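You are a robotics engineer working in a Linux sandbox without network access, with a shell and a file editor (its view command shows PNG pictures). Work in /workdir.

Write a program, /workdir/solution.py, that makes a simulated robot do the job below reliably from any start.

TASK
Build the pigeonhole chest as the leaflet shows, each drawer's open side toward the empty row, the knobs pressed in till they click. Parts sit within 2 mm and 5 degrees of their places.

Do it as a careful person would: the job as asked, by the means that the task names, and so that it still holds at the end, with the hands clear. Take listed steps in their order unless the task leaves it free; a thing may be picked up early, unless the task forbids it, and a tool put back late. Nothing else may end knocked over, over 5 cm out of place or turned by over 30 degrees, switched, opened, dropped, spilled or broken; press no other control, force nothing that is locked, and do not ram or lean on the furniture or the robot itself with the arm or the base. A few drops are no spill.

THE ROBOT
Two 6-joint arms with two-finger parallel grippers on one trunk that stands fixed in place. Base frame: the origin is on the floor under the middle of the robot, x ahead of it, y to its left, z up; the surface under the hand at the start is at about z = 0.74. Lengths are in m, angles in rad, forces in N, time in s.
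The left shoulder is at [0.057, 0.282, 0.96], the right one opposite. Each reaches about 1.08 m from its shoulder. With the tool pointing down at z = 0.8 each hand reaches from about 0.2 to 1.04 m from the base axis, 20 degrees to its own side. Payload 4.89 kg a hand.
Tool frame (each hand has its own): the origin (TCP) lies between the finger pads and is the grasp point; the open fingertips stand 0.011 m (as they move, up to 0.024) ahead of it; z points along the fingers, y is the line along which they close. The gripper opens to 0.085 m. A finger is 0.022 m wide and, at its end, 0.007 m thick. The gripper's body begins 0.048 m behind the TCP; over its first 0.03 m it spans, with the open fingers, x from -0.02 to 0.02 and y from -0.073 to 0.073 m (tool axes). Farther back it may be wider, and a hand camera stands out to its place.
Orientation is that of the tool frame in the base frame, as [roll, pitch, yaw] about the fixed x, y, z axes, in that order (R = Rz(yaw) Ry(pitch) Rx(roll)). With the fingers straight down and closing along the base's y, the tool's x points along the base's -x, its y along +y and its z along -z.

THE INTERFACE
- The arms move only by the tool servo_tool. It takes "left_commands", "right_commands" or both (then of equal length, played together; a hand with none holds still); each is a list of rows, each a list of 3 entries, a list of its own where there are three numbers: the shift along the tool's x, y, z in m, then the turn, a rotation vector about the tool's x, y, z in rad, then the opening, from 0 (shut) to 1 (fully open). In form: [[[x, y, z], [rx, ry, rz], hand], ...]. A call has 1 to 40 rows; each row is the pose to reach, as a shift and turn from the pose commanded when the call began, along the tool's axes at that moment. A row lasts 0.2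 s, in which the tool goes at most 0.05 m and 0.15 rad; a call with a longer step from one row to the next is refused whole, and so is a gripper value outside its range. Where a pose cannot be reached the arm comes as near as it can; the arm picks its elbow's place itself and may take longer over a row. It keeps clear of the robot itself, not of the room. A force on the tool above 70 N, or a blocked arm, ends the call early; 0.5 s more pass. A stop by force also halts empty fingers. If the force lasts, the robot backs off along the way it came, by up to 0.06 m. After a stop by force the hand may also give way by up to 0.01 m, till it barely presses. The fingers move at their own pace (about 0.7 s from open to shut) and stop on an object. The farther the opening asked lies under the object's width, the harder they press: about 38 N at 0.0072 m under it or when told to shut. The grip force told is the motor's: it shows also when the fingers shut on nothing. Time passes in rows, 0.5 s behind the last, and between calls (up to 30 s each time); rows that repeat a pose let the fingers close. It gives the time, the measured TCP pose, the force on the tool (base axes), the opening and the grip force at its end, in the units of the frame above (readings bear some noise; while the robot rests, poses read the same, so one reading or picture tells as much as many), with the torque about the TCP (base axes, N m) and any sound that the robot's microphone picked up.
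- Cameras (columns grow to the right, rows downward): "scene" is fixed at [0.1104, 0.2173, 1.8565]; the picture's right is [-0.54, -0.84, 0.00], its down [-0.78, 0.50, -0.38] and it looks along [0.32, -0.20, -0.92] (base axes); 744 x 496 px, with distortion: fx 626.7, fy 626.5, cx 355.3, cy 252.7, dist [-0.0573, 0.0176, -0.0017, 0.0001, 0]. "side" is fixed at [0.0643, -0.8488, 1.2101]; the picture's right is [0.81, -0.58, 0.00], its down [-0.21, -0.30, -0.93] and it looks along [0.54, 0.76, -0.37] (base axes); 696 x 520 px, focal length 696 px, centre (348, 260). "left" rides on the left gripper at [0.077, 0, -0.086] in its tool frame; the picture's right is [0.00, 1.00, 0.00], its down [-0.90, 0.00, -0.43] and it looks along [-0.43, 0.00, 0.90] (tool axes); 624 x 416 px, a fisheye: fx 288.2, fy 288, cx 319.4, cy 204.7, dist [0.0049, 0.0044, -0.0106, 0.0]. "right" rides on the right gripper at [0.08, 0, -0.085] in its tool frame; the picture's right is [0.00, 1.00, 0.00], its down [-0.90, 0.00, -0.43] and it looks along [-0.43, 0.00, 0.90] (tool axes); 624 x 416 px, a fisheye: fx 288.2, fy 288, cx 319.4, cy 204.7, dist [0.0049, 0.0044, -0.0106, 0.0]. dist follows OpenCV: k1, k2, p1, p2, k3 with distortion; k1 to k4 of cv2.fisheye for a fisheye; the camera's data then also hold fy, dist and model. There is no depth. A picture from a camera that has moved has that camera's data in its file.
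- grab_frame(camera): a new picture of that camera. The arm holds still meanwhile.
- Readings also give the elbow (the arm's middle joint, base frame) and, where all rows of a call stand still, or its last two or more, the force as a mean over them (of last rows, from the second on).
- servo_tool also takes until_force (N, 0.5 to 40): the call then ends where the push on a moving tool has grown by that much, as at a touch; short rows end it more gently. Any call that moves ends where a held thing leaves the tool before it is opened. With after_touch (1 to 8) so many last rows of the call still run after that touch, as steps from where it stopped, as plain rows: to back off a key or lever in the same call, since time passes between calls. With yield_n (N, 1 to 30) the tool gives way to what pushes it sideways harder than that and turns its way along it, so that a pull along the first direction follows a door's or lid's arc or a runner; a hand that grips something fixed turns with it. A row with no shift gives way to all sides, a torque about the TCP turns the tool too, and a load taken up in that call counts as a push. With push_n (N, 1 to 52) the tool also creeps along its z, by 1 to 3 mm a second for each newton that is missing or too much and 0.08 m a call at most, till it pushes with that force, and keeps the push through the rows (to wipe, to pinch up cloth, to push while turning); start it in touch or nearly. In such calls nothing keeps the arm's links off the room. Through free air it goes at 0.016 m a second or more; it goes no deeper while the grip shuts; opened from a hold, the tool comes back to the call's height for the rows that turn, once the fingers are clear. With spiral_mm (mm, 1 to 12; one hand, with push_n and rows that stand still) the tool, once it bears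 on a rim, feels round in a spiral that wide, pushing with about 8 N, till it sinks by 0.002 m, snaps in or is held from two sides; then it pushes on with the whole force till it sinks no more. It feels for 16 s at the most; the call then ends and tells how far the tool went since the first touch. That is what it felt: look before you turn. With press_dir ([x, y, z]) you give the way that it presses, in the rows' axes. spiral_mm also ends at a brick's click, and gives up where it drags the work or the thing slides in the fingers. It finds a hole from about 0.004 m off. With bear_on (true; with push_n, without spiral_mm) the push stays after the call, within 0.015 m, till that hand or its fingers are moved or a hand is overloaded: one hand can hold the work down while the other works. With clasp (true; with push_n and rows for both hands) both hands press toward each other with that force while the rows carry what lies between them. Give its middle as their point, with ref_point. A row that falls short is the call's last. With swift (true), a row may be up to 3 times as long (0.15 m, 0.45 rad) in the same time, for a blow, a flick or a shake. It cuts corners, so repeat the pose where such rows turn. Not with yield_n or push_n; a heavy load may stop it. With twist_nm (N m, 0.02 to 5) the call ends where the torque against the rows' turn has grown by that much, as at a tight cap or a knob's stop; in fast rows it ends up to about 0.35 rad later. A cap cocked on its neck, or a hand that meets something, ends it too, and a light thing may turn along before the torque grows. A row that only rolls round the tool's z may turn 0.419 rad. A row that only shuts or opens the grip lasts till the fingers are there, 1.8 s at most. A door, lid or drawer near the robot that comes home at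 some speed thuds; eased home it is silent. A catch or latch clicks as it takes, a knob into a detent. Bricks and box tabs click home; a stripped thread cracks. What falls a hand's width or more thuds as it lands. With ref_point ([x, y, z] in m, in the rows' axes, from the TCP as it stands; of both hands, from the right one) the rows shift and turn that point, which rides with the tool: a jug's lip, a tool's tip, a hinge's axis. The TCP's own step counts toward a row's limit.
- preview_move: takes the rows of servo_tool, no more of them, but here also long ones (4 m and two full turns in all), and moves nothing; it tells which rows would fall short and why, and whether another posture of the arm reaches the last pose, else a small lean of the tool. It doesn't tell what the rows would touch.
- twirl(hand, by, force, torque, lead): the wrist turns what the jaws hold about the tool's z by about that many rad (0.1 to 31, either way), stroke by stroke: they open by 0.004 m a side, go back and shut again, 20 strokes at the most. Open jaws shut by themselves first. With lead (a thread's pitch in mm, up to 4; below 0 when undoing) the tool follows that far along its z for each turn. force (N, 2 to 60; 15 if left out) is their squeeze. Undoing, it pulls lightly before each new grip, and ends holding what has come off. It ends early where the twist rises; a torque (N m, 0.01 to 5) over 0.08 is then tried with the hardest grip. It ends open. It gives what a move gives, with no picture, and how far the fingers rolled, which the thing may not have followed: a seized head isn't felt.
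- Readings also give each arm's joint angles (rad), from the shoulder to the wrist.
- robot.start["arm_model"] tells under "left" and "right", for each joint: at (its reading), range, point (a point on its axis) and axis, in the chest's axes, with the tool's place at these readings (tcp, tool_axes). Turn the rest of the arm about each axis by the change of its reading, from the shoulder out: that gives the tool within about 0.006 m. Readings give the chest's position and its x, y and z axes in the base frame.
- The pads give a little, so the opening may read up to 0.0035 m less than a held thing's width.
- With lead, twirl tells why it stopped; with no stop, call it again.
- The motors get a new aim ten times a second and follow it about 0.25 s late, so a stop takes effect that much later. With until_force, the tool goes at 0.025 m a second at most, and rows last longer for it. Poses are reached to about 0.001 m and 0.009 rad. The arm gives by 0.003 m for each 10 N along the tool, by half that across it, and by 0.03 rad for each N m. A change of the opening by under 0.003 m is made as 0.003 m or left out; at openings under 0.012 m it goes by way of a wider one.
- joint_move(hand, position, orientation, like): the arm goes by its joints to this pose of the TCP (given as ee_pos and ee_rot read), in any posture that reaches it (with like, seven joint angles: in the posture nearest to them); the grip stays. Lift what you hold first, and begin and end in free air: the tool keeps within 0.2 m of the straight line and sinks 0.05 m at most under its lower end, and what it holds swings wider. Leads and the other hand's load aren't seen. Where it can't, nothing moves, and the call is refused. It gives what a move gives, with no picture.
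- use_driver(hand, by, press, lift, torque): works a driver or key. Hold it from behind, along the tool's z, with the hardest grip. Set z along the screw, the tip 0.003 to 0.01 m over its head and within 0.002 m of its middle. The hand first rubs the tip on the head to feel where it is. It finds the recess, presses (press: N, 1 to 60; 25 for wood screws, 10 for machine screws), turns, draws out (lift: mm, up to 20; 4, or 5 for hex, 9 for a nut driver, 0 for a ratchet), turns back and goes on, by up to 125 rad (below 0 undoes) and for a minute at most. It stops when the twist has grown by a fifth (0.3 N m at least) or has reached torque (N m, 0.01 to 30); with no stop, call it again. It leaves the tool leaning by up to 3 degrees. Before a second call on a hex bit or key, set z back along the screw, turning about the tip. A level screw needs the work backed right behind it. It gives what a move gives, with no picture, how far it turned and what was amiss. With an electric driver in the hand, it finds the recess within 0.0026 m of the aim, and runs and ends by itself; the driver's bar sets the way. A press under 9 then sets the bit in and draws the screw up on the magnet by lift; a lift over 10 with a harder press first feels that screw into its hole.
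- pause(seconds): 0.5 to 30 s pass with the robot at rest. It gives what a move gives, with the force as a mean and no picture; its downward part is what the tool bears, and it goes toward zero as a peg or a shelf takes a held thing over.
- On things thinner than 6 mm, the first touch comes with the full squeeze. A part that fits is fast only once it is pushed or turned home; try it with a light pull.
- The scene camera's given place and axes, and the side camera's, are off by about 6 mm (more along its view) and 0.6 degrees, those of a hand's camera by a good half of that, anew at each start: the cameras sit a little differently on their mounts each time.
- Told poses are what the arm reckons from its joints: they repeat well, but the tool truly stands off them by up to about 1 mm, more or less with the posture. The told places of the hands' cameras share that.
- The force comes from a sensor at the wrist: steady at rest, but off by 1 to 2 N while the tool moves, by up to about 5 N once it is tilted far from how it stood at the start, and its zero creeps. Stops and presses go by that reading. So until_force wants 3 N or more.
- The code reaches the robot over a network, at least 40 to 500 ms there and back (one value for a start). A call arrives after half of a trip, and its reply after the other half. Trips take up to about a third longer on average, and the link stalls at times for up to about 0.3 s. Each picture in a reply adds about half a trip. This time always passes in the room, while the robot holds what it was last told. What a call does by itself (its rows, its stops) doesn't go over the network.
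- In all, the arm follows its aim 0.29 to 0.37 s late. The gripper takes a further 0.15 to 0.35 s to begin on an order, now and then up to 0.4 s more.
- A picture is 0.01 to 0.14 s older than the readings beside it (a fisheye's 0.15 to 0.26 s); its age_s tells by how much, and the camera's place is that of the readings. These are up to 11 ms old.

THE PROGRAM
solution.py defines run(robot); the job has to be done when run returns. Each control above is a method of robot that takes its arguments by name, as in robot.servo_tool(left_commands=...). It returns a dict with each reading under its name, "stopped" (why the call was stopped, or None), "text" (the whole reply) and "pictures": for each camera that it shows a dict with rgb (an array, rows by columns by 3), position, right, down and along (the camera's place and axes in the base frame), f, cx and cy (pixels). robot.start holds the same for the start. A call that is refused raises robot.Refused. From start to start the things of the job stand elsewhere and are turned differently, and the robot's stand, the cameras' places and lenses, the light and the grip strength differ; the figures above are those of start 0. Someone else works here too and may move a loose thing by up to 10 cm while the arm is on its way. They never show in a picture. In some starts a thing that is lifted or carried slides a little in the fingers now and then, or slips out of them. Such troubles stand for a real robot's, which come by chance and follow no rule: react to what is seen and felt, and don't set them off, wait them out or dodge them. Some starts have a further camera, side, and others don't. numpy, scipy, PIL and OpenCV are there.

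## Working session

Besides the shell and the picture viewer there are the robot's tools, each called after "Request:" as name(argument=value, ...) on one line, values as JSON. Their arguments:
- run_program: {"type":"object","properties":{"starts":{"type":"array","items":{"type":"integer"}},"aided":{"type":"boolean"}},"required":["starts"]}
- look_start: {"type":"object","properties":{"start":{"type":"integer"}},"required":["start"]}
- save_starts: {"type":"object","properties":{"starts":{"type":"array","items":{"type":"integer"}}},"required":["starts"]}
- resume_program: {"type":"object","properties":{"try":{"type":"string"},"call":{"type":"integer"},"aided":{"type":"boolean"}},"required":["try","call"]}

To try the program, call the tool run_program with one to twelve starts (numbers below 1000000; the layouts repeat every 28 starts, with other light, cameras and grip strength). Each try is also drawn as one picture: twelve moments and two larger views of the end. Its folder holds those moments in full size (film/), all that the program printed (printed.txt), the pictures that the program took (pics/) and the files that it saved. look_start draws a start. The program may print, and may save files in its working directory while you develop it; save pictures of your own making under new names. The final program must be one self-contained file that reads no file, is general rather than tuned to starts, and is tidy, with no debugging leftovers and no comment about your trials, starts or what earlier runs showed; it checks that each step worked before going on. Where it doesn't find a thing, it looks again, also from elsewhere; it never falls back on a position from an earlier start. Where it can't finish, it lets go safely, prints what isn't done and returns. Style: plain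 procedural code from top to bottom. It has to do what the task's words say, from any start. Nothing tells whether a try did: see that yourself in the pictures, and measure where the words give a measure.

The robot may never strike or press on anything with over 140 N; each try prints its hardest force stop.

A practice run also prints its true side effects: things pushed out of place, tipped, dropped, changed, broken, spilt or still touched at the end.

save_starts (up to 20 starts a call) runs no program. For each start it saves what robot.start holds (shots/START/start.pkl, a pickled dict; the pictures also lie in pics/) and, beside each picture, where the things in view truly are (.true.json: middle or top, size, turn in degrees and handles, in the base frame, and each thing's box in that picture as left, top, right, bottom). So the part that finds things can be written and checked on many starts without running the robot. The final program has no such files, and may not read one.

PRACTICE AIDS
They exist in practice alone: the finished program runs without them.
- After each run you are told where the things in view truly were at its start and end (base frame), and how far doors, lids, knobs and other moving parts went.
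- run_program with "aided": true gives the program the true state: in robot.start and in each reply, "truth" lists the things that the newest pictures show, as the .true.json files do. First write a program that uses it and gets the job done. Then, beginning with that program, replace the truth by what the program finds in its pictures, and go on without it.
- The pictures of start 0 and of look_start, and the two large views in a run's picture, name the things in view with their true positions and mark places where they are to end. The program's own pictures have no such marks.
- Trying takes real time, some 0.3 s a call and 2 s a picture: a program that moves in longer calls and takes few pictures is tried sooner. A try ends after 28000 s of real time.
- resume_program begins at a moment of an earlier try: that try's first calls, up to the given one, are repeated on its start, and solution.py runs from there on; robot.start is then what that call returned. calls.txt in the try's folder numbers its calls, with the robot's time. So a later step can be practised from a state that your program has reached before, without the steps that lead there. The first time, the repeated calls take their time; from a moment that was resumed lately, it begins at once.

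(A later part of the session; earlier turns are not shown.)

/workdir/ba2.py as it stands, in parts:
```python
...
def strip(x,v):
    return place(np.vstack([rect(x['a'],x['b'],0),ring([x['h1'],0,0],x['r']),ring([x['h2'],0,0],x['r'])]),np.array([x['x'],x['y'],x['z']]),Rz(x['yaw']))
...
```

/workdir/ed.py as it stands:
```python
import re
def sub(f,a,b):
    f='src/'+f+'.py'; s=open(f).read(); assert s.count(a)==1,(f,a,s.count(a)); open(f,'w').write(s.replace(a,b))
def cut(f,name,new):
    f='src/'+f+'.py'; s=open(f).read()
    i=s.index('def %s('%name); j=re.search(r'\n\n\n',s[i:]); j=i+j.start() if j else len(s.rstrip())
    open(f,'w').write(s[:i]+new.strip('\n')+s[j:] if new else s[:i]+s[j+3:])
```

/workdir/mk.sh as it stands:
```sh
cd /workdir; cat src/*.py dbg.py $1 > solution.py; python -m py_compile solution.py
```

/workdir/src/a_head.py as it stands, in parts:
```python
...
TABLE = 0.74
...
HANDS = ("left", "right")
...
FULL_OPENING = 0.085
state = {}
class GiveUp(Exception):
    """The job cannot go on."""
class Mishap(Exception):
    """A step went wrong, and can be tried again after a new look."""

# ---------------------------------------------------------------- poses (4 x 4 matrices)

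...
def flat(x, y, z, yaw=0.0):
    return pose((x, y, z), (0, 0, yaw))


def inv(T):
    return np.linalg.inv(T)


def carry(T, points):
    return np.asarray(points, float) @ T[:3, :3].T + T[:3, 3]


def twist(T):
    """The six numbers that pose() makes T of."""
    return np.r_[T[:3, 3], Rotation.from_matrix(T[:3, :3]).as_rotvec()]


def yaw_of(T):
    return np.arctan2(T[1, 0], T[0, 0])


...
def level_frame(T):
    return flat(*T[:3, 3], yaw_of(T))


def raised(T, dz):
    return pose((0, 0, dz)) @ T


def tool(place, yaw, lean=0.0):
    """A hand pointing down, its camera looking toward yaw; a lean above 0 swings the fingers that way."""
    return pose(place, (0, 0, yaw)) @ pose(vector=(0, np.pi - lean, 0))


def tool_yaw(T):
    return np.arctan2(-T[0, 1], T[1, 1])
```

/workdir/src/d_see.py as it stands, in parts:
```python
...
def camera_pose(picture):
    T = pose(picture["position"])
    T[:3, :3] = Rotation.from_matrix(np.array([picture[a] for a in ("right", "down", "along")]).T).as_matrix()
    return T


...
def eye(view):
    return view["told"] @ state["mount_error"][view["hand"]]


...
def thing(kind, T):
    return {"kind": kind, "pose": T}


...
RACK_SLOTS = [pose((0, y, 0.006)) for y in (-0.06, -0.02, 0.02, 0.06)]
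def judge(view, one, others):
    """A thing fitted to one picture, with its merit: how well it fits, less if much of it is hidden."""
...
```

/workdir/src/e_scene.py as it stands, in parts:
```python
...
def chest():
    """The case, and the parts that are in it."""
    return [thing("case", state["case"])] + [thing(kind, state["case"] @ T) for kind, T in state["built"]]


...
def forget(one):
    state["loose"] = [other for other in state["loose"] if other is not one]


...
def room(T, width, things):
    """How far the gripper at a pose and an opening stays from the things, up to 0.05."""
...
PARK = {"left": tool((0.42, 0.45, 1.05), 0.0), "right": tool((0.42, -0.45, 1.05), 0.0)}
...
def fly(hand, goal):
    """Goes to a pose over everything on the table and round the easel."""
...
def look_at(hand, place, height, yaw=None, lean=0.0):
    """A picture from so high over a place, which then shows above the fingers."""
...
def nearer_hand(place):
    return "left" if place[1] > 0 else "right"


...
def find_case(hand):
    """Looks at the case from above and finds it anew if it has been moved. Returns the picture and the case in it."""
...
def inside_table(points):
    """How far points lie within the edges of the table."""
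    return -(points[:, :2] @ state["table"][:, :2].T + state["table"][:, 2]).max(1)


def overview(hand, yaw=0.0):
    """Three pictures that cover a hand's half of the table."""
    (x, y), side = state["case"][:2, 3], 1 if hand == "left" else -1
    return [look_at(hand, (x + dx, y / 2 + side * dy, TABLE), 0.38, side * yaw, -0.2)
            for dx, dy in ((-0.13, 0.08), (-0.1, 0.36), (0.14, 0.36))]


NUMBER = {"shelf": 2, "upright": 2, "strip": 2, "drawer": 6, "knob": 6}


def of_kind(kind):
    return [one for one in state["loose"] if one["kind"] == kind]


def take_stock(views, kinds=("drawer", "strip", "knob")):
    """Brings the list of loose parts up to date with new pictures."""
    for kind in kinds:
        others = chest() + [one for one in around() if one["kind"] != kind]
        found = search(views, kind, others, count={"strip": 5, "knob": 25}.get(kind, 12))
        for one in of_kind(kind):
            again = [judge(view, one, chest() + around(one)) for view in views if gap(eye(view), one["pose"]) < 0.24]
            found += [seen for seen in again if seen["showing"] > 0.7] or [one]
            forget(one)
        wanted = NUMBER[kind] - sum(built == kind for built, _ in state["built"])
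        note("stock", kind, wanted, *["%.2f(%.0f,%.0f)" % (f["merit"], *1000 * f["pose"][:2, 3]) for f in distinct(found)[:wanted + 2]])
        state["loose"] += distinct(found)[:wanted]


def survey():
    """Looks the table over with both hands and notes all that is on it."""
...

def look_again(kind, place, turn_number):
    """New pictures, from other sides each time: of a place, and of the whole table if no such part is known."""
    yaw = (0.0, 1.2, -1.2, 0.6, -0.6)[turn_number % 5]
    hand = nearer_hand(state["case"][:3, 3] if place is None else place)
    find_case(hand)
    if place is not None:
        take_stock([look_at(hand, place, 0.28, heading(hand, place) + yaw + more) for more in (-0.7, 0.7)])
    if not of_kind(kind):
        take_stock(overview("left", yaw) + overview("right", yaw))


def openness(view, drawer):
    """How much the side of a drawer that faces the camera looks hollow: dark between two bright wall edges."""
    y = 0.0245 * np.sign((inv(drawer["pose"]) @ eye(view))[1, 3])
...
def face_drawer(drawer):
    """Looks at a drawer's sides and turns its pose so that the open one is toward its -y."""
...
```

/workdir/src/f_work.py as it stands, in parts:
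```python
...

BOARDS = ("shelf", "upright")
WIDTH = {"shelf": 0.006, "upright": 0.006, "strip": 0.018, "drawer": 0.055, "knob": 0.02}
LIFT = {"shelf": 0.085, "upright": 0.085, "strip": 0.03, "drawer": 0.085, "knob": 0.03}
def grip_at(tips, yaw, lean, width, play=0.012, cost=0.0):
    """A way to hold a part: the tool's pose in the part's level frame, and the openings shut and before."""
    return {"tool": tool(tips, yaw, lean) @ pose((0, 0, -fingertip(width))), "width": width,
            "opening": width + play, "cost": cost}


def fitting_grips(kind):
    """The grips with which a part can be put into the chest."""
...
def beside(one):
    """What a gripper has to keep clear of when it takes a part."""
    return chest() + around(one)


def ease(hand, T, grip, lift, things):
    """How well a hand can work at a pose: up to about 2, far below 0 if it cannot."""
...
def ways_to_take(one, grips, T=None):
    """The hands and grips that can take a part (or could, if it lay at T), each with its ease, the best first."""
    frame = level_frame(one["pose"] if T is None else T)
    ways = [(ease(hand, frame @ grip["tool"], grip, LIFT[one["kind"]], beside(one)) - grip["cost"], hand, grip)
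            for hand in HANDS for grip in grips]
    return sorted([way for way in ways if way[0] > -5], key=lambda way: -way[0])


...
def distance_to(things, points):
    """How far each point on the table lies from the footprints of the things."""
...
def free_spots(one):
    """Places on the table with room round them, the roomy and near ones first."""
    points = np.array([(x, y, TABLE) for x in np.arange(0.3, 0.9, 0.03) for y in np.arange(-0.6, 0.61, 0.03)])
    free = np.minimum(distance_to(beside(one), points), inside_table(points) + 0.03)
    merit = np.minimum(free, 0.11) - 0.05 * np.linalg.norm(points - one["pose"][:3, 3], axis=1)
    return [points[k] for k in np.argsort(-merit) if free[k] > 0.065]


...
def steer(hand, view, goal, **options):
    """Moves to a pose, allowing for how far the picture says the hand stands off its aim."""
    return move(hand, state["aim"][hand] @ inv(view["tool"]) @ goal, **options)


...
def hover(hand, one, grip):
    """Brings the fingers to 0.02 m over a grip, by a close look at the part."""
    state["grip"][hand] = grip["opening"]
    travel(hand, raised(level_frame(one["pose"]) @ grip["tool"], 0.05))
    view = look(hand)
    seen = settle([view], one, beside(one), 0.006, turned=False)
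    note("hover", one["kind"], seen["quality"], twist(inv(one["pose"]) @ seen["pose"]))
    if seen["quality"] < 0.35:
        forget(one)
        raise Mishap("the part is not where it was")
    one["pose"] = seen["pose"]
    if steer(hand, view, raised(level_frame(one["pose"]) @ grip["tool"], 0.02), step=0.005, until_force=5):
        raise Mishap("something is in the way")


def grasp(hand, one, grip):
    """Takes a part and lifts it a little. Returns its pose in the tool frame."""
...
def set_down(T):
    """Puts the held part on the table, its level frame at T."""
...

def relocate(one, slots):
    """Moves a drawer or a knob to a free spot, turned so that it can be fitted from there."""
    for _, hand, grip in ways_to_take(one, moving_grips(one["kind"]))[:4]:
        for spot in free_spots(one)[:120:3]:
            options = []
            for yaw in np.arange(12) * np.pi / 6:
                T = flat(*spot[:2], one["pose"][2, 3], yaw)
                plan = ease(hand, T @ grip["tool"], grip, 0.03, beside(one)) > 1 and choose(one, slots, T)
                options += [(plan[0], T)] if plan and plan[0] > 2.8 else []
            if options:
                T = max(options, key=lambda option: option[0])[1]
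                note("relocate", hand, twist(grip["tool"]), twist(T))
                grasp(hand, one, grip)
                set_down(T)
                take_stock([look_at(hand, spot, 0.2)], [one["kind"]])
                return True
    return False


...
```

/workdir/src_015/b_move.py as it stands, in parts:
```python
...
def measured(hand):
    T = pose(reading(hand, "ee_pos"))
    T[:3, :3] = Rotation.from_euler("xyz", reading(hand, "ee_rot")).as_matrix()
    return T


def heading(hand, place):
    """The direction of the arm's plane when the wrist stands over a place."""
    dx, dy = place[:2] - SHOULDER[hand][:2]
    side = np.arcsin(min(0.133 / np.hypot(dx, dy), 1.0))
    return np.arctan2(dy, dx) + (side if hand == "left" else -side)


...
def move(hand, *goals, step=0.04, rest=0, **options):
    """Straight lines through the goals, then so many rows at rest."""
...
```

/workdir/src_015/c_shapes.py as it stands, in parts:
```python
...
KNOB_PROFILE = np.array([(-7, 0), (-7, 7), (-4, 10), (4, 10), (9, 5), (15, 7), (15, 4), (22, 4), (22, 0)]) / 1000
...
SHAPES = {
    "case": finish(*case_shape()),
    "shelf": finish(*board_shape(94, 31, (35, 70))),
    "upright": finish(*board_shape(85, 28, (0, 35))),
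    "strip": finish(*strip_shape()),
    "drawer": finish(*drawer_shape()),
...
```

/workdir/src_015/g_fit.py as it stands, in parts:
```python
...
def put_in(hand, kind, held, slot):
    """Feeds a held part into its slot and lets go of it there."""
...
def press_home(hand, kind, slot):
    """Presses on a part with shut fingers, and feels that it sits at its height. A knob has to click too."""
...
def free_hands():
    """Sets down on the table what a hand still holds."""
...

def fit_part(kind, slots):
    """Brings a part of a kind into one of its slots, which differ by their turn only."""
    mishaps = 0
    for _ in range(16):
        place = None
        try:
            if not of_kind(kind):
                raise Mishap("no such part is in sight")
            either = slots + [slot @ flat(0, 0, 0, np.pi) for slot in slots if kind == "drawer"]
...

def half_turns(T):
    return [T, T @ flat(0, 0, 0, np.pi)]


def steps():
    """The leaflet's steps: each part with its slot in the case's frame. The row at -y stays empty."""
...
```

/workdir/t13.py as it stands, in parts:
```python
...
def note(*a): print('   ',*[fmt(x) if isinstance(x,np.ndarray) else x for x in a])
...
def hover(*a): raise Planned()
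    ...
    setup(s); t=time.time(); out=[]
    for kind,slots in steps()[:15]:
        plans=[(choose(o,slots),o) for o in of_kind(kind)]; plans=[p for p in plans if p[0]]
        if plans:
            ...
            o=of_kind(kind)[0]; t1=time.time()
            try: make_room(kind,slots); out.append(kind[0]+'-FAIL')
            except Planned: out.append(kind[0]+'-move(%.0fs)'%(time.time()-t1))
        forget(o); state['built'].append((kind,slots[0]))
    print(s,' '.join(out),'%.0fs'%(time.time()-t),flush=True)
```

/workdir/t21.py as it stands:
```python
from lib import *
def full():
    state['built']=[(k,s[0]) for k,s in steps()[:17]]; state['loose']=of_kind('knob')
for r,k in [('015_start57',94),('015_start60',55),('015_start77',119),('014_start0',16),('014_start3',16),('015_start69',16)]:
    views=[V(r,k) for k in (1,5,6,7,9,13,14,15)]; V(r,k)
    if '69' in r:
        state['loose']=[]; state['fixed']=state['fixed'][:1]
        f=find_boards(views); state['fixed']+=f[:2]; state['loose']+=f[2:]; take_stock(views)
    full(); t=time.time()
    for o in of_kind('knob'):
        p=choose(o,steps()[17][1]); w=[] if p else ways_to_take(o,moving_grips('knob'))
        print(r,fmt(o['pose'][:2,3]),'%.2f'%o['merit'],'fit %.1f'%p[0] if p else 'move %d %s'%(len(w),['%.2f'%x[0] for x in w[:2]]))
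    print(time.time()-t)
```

View /workdir/v/a.png

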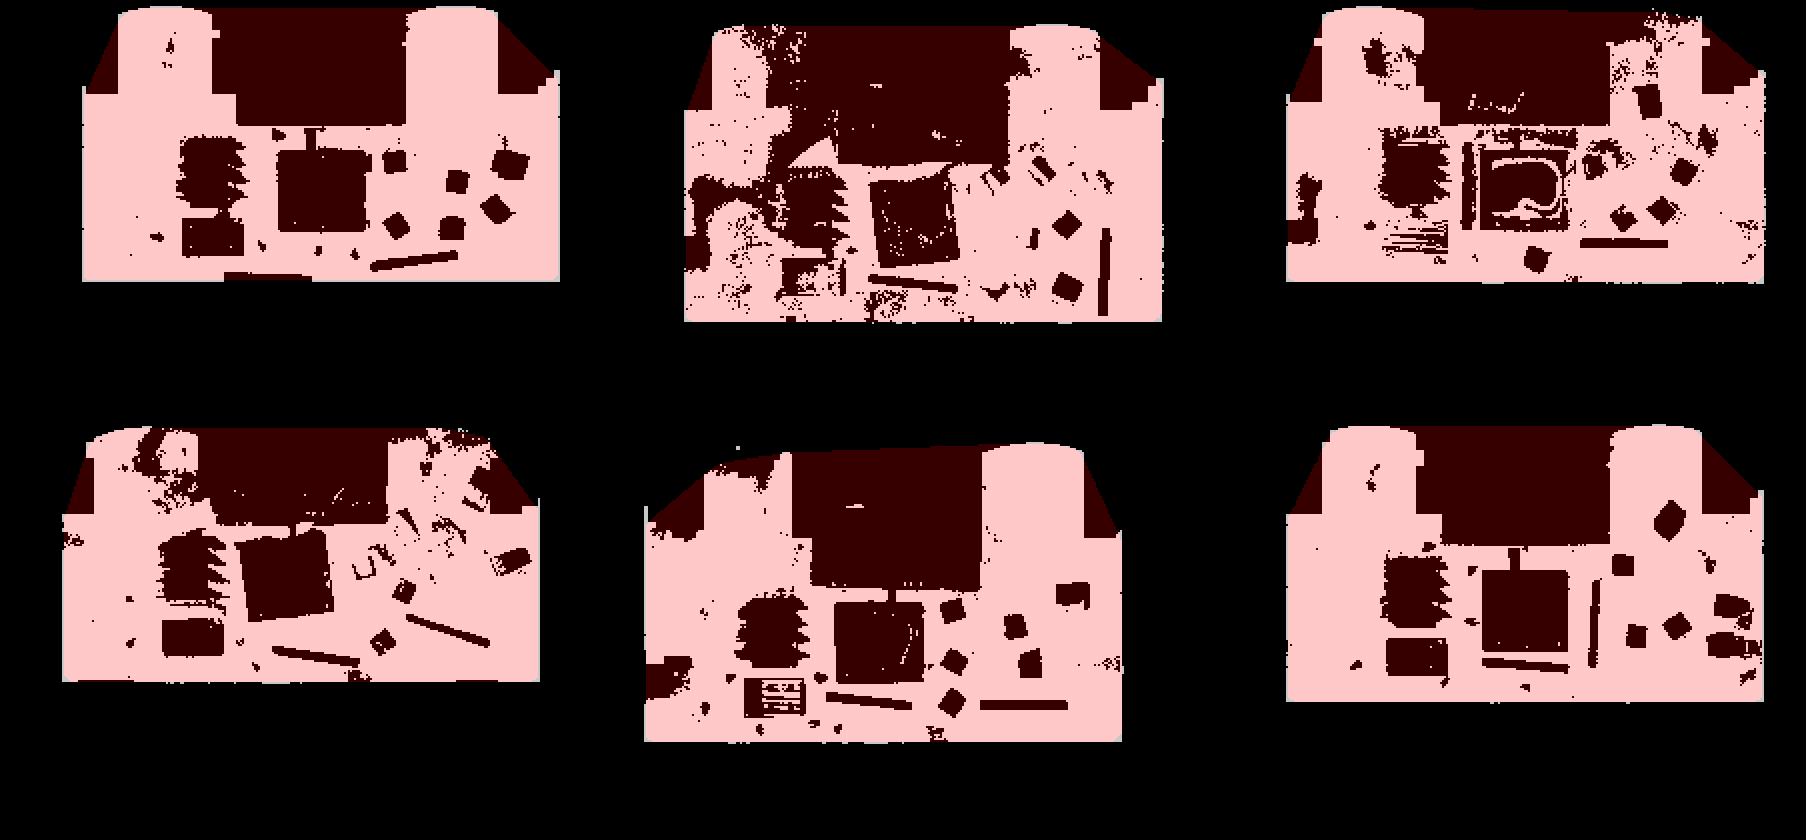

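```bash
cd /workdir && python - <<'E'
from ed import *
sub('a_head','''# ---------------------------------------------------------------- poses''','''class Rethink(Exception):
    """A close look calls for another plan."""


# ---------------------------------------------------------------- poses''')
cut('f_work','moving_grips','''
def moving_grips(one):
    """The grips with which a drawer or a knob can be taken out of a tight spot."""
    if one["kind"] == "drawer":
        return [grip_at((0, 0, 0.056), k * np.pi / 2, lean, 0.055 if k % 2 else 0.049, 0.008, abs(lean))
                for k in range(4) for lean in (0, 0.25, -0.25)]
    walls = [yaw_of(T) - yaw_of(one["pose"]) for T in (state["case"], state["fixed"][-1]["pose"])]
    yaws = np.r_[np.arange(12) * np.pi / 6, np.add.outer(walls, np.arange(4) * np.pi / 2).ravel()]
    grips = []
    for yaw, lean, aside in product(yaws, (0, 0.3, -0.3), np.arange(-3, 4) * 0.0025):
        ends = np.outer((-1, 1), KNOB_PROFILE[:, 1]) * abs(np.cos(yaw)) - KNOB_PROFILE[:, 0] * np.sin(yaw)
        middle = (aside + 0.002 * np.cos(yaw), (ends.max() + ends.min()) / 2, 0)
        cost = 0.4 * abs(np.sin(2 * yaw)) + 0.3 * abs(np.sin(yaw)) + abs(lean) + 40 * abs(aside)
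        grips.append(grip_at(carry(flat(0, 0, 0.011 * abs(lean) - 0.007, yaw), middle), yaw, lean, np.ptp(ends), 0.009, cost))
    return grips
''')
cut('f_work','choose','''
def choose(one, T=None):
    """The best hand, grip and slot for bringing a part into the chest, with their ease, or None."""
    kind, plans = one["kind"], []
    slots = next(slots for needed, slots in state["to do"] if needed == kind)
    if kind == "drawer" and not one.get("faced"):
        slots = half_turns(slots[0])
    for here, hand, grip in ways_to_take(one, fitting_grips(kind), T):
        for slot in slots:
            T = raised(state["case"] @ slot @ grip["tool"], 0.005)
            there = ease(hand, T, grip, LIFT[kind], state["fixed"] + (chest() if kind == "knob" else []))
            if kind == "knob":
                there += np.cos(tool_yaw(T) + (0.9 if hand == "left" else -0.9)) - 1
            plans += [(here + there, hand, grip, slot)] * int(there > -5)
    return max(plans, key=lambda plan: plan[0], default=None)
''')
sub('f_work','''    one["pose"] = seen["pose"]
    if steer(''','''    one["pose"] = seen["pose"]
    if room(level_frame(one["pose"]) @ grip["tool"], grip["opening"], beside(one)) < 0.0015:
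        raise Rethink()
    if steer(''')
cut('f_work','relocate','''
def relocate(one):
    """Moves a drawer or a knob to a free spot, turned so that it can be fitted from there."""
    for _, hand, grip in ways_to_take(one, moving_grips(one))[:6]:
        for spot in free_spots(one)[:120:3]:
            options = []
            for yaw in np.arange(12) * np.pi / 6:
                T = flat(*spot[:2], one["pose"][2, 3], yaw)
                plan = ease(hand, T @ grip["tool"], grip, 0.03, beside(one)) > 1 and choose(one, T)
                options += [(plan[0], T)] if plan and plan[0] > 2.8 else []
            if options:
                T = max(options, key=lambda option: option[0])[1]
                note("relocate", one["kind"], hand, twist(one["pose"]), twist(grip["tool"]), twist(T))
                grasp(hand, one, grip)
                set_down(T)
                take_stock([look_at(hand, spot, 0.2)], [one["kind"]])
                return True
    return False
''')
cut('f_work','drag','''
def drag(strip):
    """Slides a strip under the fingertips to where it can be gripped."""
    rim, near = SHAPES["strip"]["mark"][::5, :3], beside(strip)
    presses = [grip_at((x, 0, 0.01), yaw, 0, 0.05, 0, abs(x) * 10)
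               for x in (0, 0.05, -0.05) for yaw in (np.pi / 2, -np.pi / 2)]
    ways = ways_to_take(strip, presses)
    for distance, (_, hand, press) in product((0.025, 0.04, 0.06, 0.085, 0.11, 0.14), ways[:4]):
        options = []
        for a, yaw in product(np.arange(16) * np.pi / 8, (0, 2 * distance, -2 * distance)):
            way = [strip["pose"] @ flat(t * distance * np.cos(a), t * distance * np.sin(a), 0, t * yaw)
                   for t in np.linspace(0.01 / distance, 1, 6)]
            points = np.vstack([carry(T, rim) for T in way])
            if distance_to(near, points).min() > 0.003 and inside_table(points).min() > -0.01:
                plan = choose(strip, way[-1])
                if plan and min(ease(hand, T @ press["tool"], press, 0.03, near) for T in way) > -5:
                    options += [(plan[0] - abs(yaw), way[-1])] * int(plan[0] > 3.6 - 10 * distance)
        if options:
            goal = max(options, key=lambda option: option[0])[1]
            note("drag", hand, twist(press["tool"]), twist(inv(strip["pose"]) @ goal))
            hover(hand, strip, press)
            move(hand, raised(state["aim"][hand], -0.025), step=0.002, until_force=4)
            move(hand, goal @ inv(strip["pose"]) @ state["aim"][hand], step=0.004, push_n=6)
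            move(hand, raised(state["aim"][hand], 0.04), step=0.01)
            forget(strip)
            take_stock([look_at(hand, goal[:3, 3], 0.22)], ["strip"])
            return True
    return False


def make_room(kind):
    """Moves a part of a kind to where it can be taken for fitting, or else a neighbour out of its way."""
    parts = sorted(of_kind(kind), key=lambda one: -one.get("merit", 1))
    if kind not in BOARDS and any((drag if kind == "strip" else relocate)(one) for one in parts):
        return True
    neighbours = [(distance_to(parts, one["pose"][None, :3, 3])[0], one) for one in of_kind("drawer") + of_kind("knob")]
    return any(relocate(one) for away, one in sorted(neighbours, key=lambda n: n[0]) if 0 < away < 0.1)
''')
cut('g_fit','make_room','')
cut('g_fit','inspect','')
cut('g_fit','half_turns','')
sub('a_head','def tool(place','''def half_turns(T):
    return [T, T @ flat(0, 0, 0, np.pi)]


def tool(place''')
cut('g_fit','fit_part','''
def fit_part(kind):
    """Brings a part of a kind into its slot, looking again after whatever goes wrong."""
    mishaps = 0
    for _ in range(24):
        place = None
        try:
            if not of_kind(kind):
                raise Mishap("no such part is in sight")
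            plans = [(plan, one) for plan, one in zip(map(choose, of_kind(kind)), of_kind(kind)) if plan]
            if not plans:
                place = of_kind(kind)[mishaps % len(of_kind(kind))]["pose"][:3, 3]
                if not make_room(kind):
                    raise Mishap("there is no room for the fingers")
                continue
            (score, hand, grip, slot), one = max(
                plans, key=lambda p: p[0][0] + 2 * min(p[1].get("merit", 1), 0.7) + 9 * p[1].get("faced", 0))
            place = one["pose"][:3, 3]
            if kind == "drawer" and not one.get("faced"):
                face_drawer(one)
                continue
            note("PLAN", kind, hand, score, twist(one["pose"]), twist(grip["tool"]))
            state["heard"] = ""
            put_in(hand, kind, grasp(hand, one, grip), slot)
            if not press_home(hand, kind, slot):
                raise GiveUp("a " + kind + " does not sit in its place")
            state["built"].append((kind, slot))
            return
        except Rethink:
            note("RETHINK")
            continue
        except Mishap as mishap:
            note("MISHAP", mishap)
            free_hands()
            look_again(kind, place, mishaps)
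            mishaps += 1
    raise GiveUp("a " + kind + " could not be fitted")
''')
cut('g_fit','run','''
def build():
    survey()
    if np.sin(yaw_of(state["case"])) > 0:
        state["case"] = state["case"] @ flat(0, 0, 0, np.pi)
    state["to do"] = steps()
    while state["to do"]:
        if len(state["to do"]) == NUMBER["knob"]:
            take_stock(overview("right") + overview("left"), ["knob"])
        fit_part(state["to do"][0][0])
        state["to do"].pop(0)


def run(robot):
    state.update(robot=robot, read=robot.start, built=[], fixed=[], loose=[], load=None, heard="")
    state["aim"] = {hand: measured(hand) for hand in HANDS}
    state["grip"] = {hand: FULL_OPENING for hand in HANDS}
    state["mount"] = {hand: inv(measured(hand)) @ camera_pose(robot.start["pictures"][hand]) for hand in HANDS}
    state["mount_error"] = {hand: np.eye(4) for hand in HANDS}
    try:
        build()
        note("DONE")
    except (GiveUp, robot.Refused) as reason:
        note("GIVEUP", reason)
        left = {kind: number - sum(built == kind for built, _ in state["built"]) for kind, number in NUMBER.items()}
        print("Not finished: %s. Still to fit: %s." % (reason, ", ".join("%d x %s" % (n, k) for k, n in left.items() if n)))
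        free_hands()
    for hand in HANDS:
        fly(hand, PARK[hand])
''')
cut('e_scene','overview','''
def overview(hand, yaw=0.0):
    """Four pictures that cover a hand's half of the table."""
    (x, y), side = state["case"][:2, 3], 1 if hand == "left" else -1
    return [look_at(hand, (x + dx, y / 2 + side * dy, TABLE), height, side * yaw, -0.2)
            for dx, dy, height in ((-0.13, 0.08, 0.36), (-0.1, 0.36, 0.38), (0.14, 0.38, 0.38), (0.14, 0.13, 0.32))]
''')
cut('e_scene','look_again','''
def look_again(kind, place, turn_number):
    """New pictures, from other sides each time: of a place, and of the whole table if no such part is sure."""
    yaw = (0.0, 1.2, -1.2, 0.6, -0.6)[turn_number % 5]
    hand = nearer_hand(state["case"][:3, 3] if place is None else place)
    kinds = [kind] + [other for other in SCATTERED if other != kind]
    views = [find_case(hand)[0]]
    if place is not None:
        views += [look_at(hand, place, 0.28, heading(hand, place) + yaw + more) for more in (-0.7, 0.7)]
    take_stock(views, kinds)
    if turn_number % 3 == 2 or all(one.get("merit", 1) < 0.55 for one in of_kind(kind)):
        take_stock(overview("left", yaw) + overview("right", yaw), kinds)
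''')
sub('e_scene','''def take_stock(views, kinds=("drawer", "strip", "knob")):''','''def take_stock(views, kinds=SCATTERED):''')
sub('e_scene','''"drawer": 6, "knob": 6}
''','''"drawer": 6, "knob": 6}
BOARDS, SCATTERED = ("shelf", "upright"), ("drawer", "strip", "knob")
''')
sub('f_work','BOARDS = ("shelf", "upright")\n','')
sub('e_scene','''        for one in of_kind(kind):
            again''','''        if kind in BOARDS:
            found = [judge(view, thing(kind, state["fixed"][-1]["pose"] @ T), others) for view in views for T in RACK_SLOTS]
        for one in of_kind(kind):
            again''')
sub('e_scene','''        note("stock", kind''','''        if wanted: note("stock", kind''')
E
sed -i 's/choose(o,slots)/choose(o)/; s/make_room(kind,slots)/make_room(kind)/; s/for kind,slots in steps()\[:15\]:/state["to do"]=steps()\n    for kind,slots in steps()[:15]:/; s/forget(o); state/state["to do"].pop(0); forget(o); state/' t13.py
sed -i "s/choose(o,steps()\[17\]\[1\])/choose(o)/; s/moving_grips('knob')/moving_grips(o)/; s/^def full():/def full():\n    state['to do']=steps()[17:]/" t21.py
(python t21.py | grep -v " fit " > o1.txt &  python t13.py 1 4 13 21 2 5 6 7 8 9 > o2.txt; wait); cat o1.txt o2.txt
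```

```text
015_start57  622.6  183.3 0.48 move 18 ['0.72', '0.71']
015_start57  658.1  141.9 0.45 move 229 ['1.90', '1.86']
14.176309823989868
015_start60  518.2  179.1 0.69 move 9 ['0.79', '0.73']
015_start60  640.5  147.0 0.56 move 100 ['1.12', '1.12']
15.052741527557373
015_start77  865.9  262.8 0.71 move 9 ['1.15', '1.00']
015_start77  682.5  196.2 0.56 move 6 ['0.79', '0.70']
10.629628896713257
014_start0  393.5  224.4 0.71 move 645 ['1.93', '1.91']
7.360575199127197
014_start3  494.0  153.0 0.85 move 250 ['1.40', '1.40']
014_start3  835.2  200.5 0.70 move 74 ['0.98', '0.97']
014_start3  778.9   82.3 0.42 move 143 ['1.39', '1.36']
014_start3  646.6   83.9 0.39 move 164 ['1.70', '1.68']
25.794482469558716
015_start69  614.2  206.1 0.81 move 21 ['0.81', '0.81']
015_start69  502.9  164.6 0.58 move 82 ['1.10', '1.10']
015_start69  736.5  141.0 0.47 move 0 []
015_start69  698.6  134.5 0.45 move 27 ['1.38', '1.38']
26.14161252975464
    relocate knob left  621.2  185.8  750.0    0.0    0.0 2164.2    5.1   -2.1   16.7 2773.9 1474.9   -0.0  660.0  390.0  750.0   -0.0   -0.0 -2094.4
1 sL3.9 sL3.9 uL4.0 uL4.0 sR4.0 sL3.7 dR4.1 dR4.1 dR4.1 dR4.1 dR4.0 dR4.0 kL3.5 kL3.4 k-move(6s) 10s
    drag left   -0.0   -0.0   31.2 -2221.4 2221.4    0.0    9.6  -23.1    0.0    0.0    0.0  -50.0
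    relocate knob right  418.4  297.6  747.0    0.0    0.0 1762.8    9.5    0.0   17.3    0.0 3141.6    0.0  420.0  420.0  747.0    0.0    0.0 3141.6
    relocate knob right  524.3  121.7  750.0    0.0    0.0 1343.9    1.9    0.4   17.2 -355.6 3121.4    0.0  600.0 -240.0  750.0    0.0    0.0  523.6
4 sR4.1 sR4.0 uL4.0 uL4.0 sR3.9 s-move(11s) dR4.1 dL4.1 dR4.1 dR4.0 dR4.0 dR4.0 kL3.7 k-move(5s) k-move(8s) 29s
    drag left   -0.0    0.0   31.2 2221.4 2221.4   -0.0  -15.3   37.0    0.0    0.0    0.0    0.0
    relocate knob left  833.2  212.8  750.0    0.0    0.0 2548.2   -5.5    0.0   17.3 -3141.6    0.0    0.0  900.0  330.0  750.0   -0.0   -0.0 -1570.8
    relocate knob left  614.1  215.1  756.0    0.0    0.0 -418.9    4.3    0.9   17.1 -653.2 3072.9    0.0  660.0  390.0  756.0   -0.0   -0.0 -2094.4
    relocate knob left  503.9  163.9  750.0   -0.0   -0.0 -1972.2    9.1   -5.2   16.6 -2619.7 1734.0    0.0  540.0  420.0  750.0   -0.0   -0.0 -2094.4
13 sL3.9 sL3.9 uL4.0 uL4.0 sL3.1 s-move(51s) dR4.1 dR4.1 dR4.1 dR4.0 dR4.0 dR4.0 k-move(3s) k-move(6s) k-move(7s) 70s
    relocate knob left  681.3  195.7  750.0   -0.0   -0.0 -2914.7    7.5   14.5   19.0 2060.0 -2060.0  311.3  690.0  450.0  750.0   -0.0   -0.0 -2094.4
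21 sL3.9 sL3.9 uL3.9 uL3.9 sL3.7 sR4.0 dL4.0 dR3.6 dR3.9 dR3.8 dR4.0 dR3.6 kL3.5 kL3.5 k-move(7s) 10s
    relocate knob left  344.3  325.2  750.0    0.0    0.0  698.1    1.5    3.3   16.9 1074.5 2952.1   -0.0  390.0  510.0  750.0   -0.0   -0.0 -2618.0
2 sL4.0 sL4.0 uL4.0 uL4.1 sR4.0 sR3.0 dL4.1 dR4.1 dR4.1 dR4.1 dR4.1 dR4.1 kL3.7 kL3.3 k-move(6s) 11s
    relocate knob left  435.0  154.6  750.0    0.0    0.0 1710.4    7.2   -0.7   16.7 2371.0 2061.1   -0.0  450.0 -180.0  750.0    0.0    0.0 3141.6
    relocate knob left  643.3  198.9  750.0    0.0    0.0 2181.7    2.9    1.3   17.0 -2996.2  944.7    0.0  840.0  390.0  750.0   -0.0   -0.0 -1570.8
5 sL4.0 sL4.0 uL4.0 uL4.0 sR4.0 sL3.5 dL4.1 dR4.1 dR4.1 dL4.1 dL4.1 dR4.1 kR3.6 k-move(9s) k-move(7s) 20s
    relocate knob left  655.6  140.7  750.0    0.0    0.0  174.5    7.1   -0.9   16.7 2406.6 2019.4   -0.0  840.0  330.0  750.0    0.0    0.0 -1047.2
    relocate knob left  446.1  370.3  750.0   -0.0   -0.0 -2530.7    5.5   -2.0   16.7 2720.7 1570.8   -0.0  450.0  480.0  750.0   -0.0   -0.0 -2618.0
6 sR4.0 sL4.0 uL4.0 uL4.0 sL4.0 sR3.8 dR4.1 dR4.1 dR4.1 dL4.1 dR4.1 dR4.1 kL3.7 k-move(7s) k-move(5s) 17s
    relocate drawer right  947.0 -207.0  740.0   -0.0   -0.0 -1797.7    5.3   -0.0   76.7 -3117.1    0.0  391.7  900.0 -300.0  740.0    0.0    0.0 1570.8
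    relocate knob left  668.3  195.7  750.0    0.0    0.0  453.8    7.5    7.0   19.0 2060.0 2060.0 -311.3  660.0  510.0  750.0   -0.0   -0.0 -2094.4
7 sL4.0 sL4.0 uL3.9 uL3.9 sL4.0 sL3.5 dR4.0 dR4.0 dR4.0 dR3.4 dR3.9 d-move(1s) kL3.1 kR3.4 k-move(7s) 11s
8 sL4.0 sL4.0 uL4.1 uL4.1 sR4.0 sR3.2 dL4.1 dL4.1 dR4.1 dR4.0 dR4.0 dR4.0 kL3.6 kL3.3 kL2.9 5s
    relocate knob left  601.5   67.6  750.0    0.0    0.0   52.4    7.5    0.0   16.8 2221.4 2221.4   -0.0  600.0  360.0  750.0   -0.0   -0.0 -2094.4
9 sL4.0 sL4.0 uL4.0 uL4.0 sR3.9 sL3.0 dR4.1 dR4.1 dR4.1 dR4.1 dR4.0 dR4.0 kL3.6 kL3.5 k-move(8s) 11s
```

```bash
cd /workdir && sh mk.sh && python -c "import solution" && rm -f log.txt
```

```text
(no output)
```

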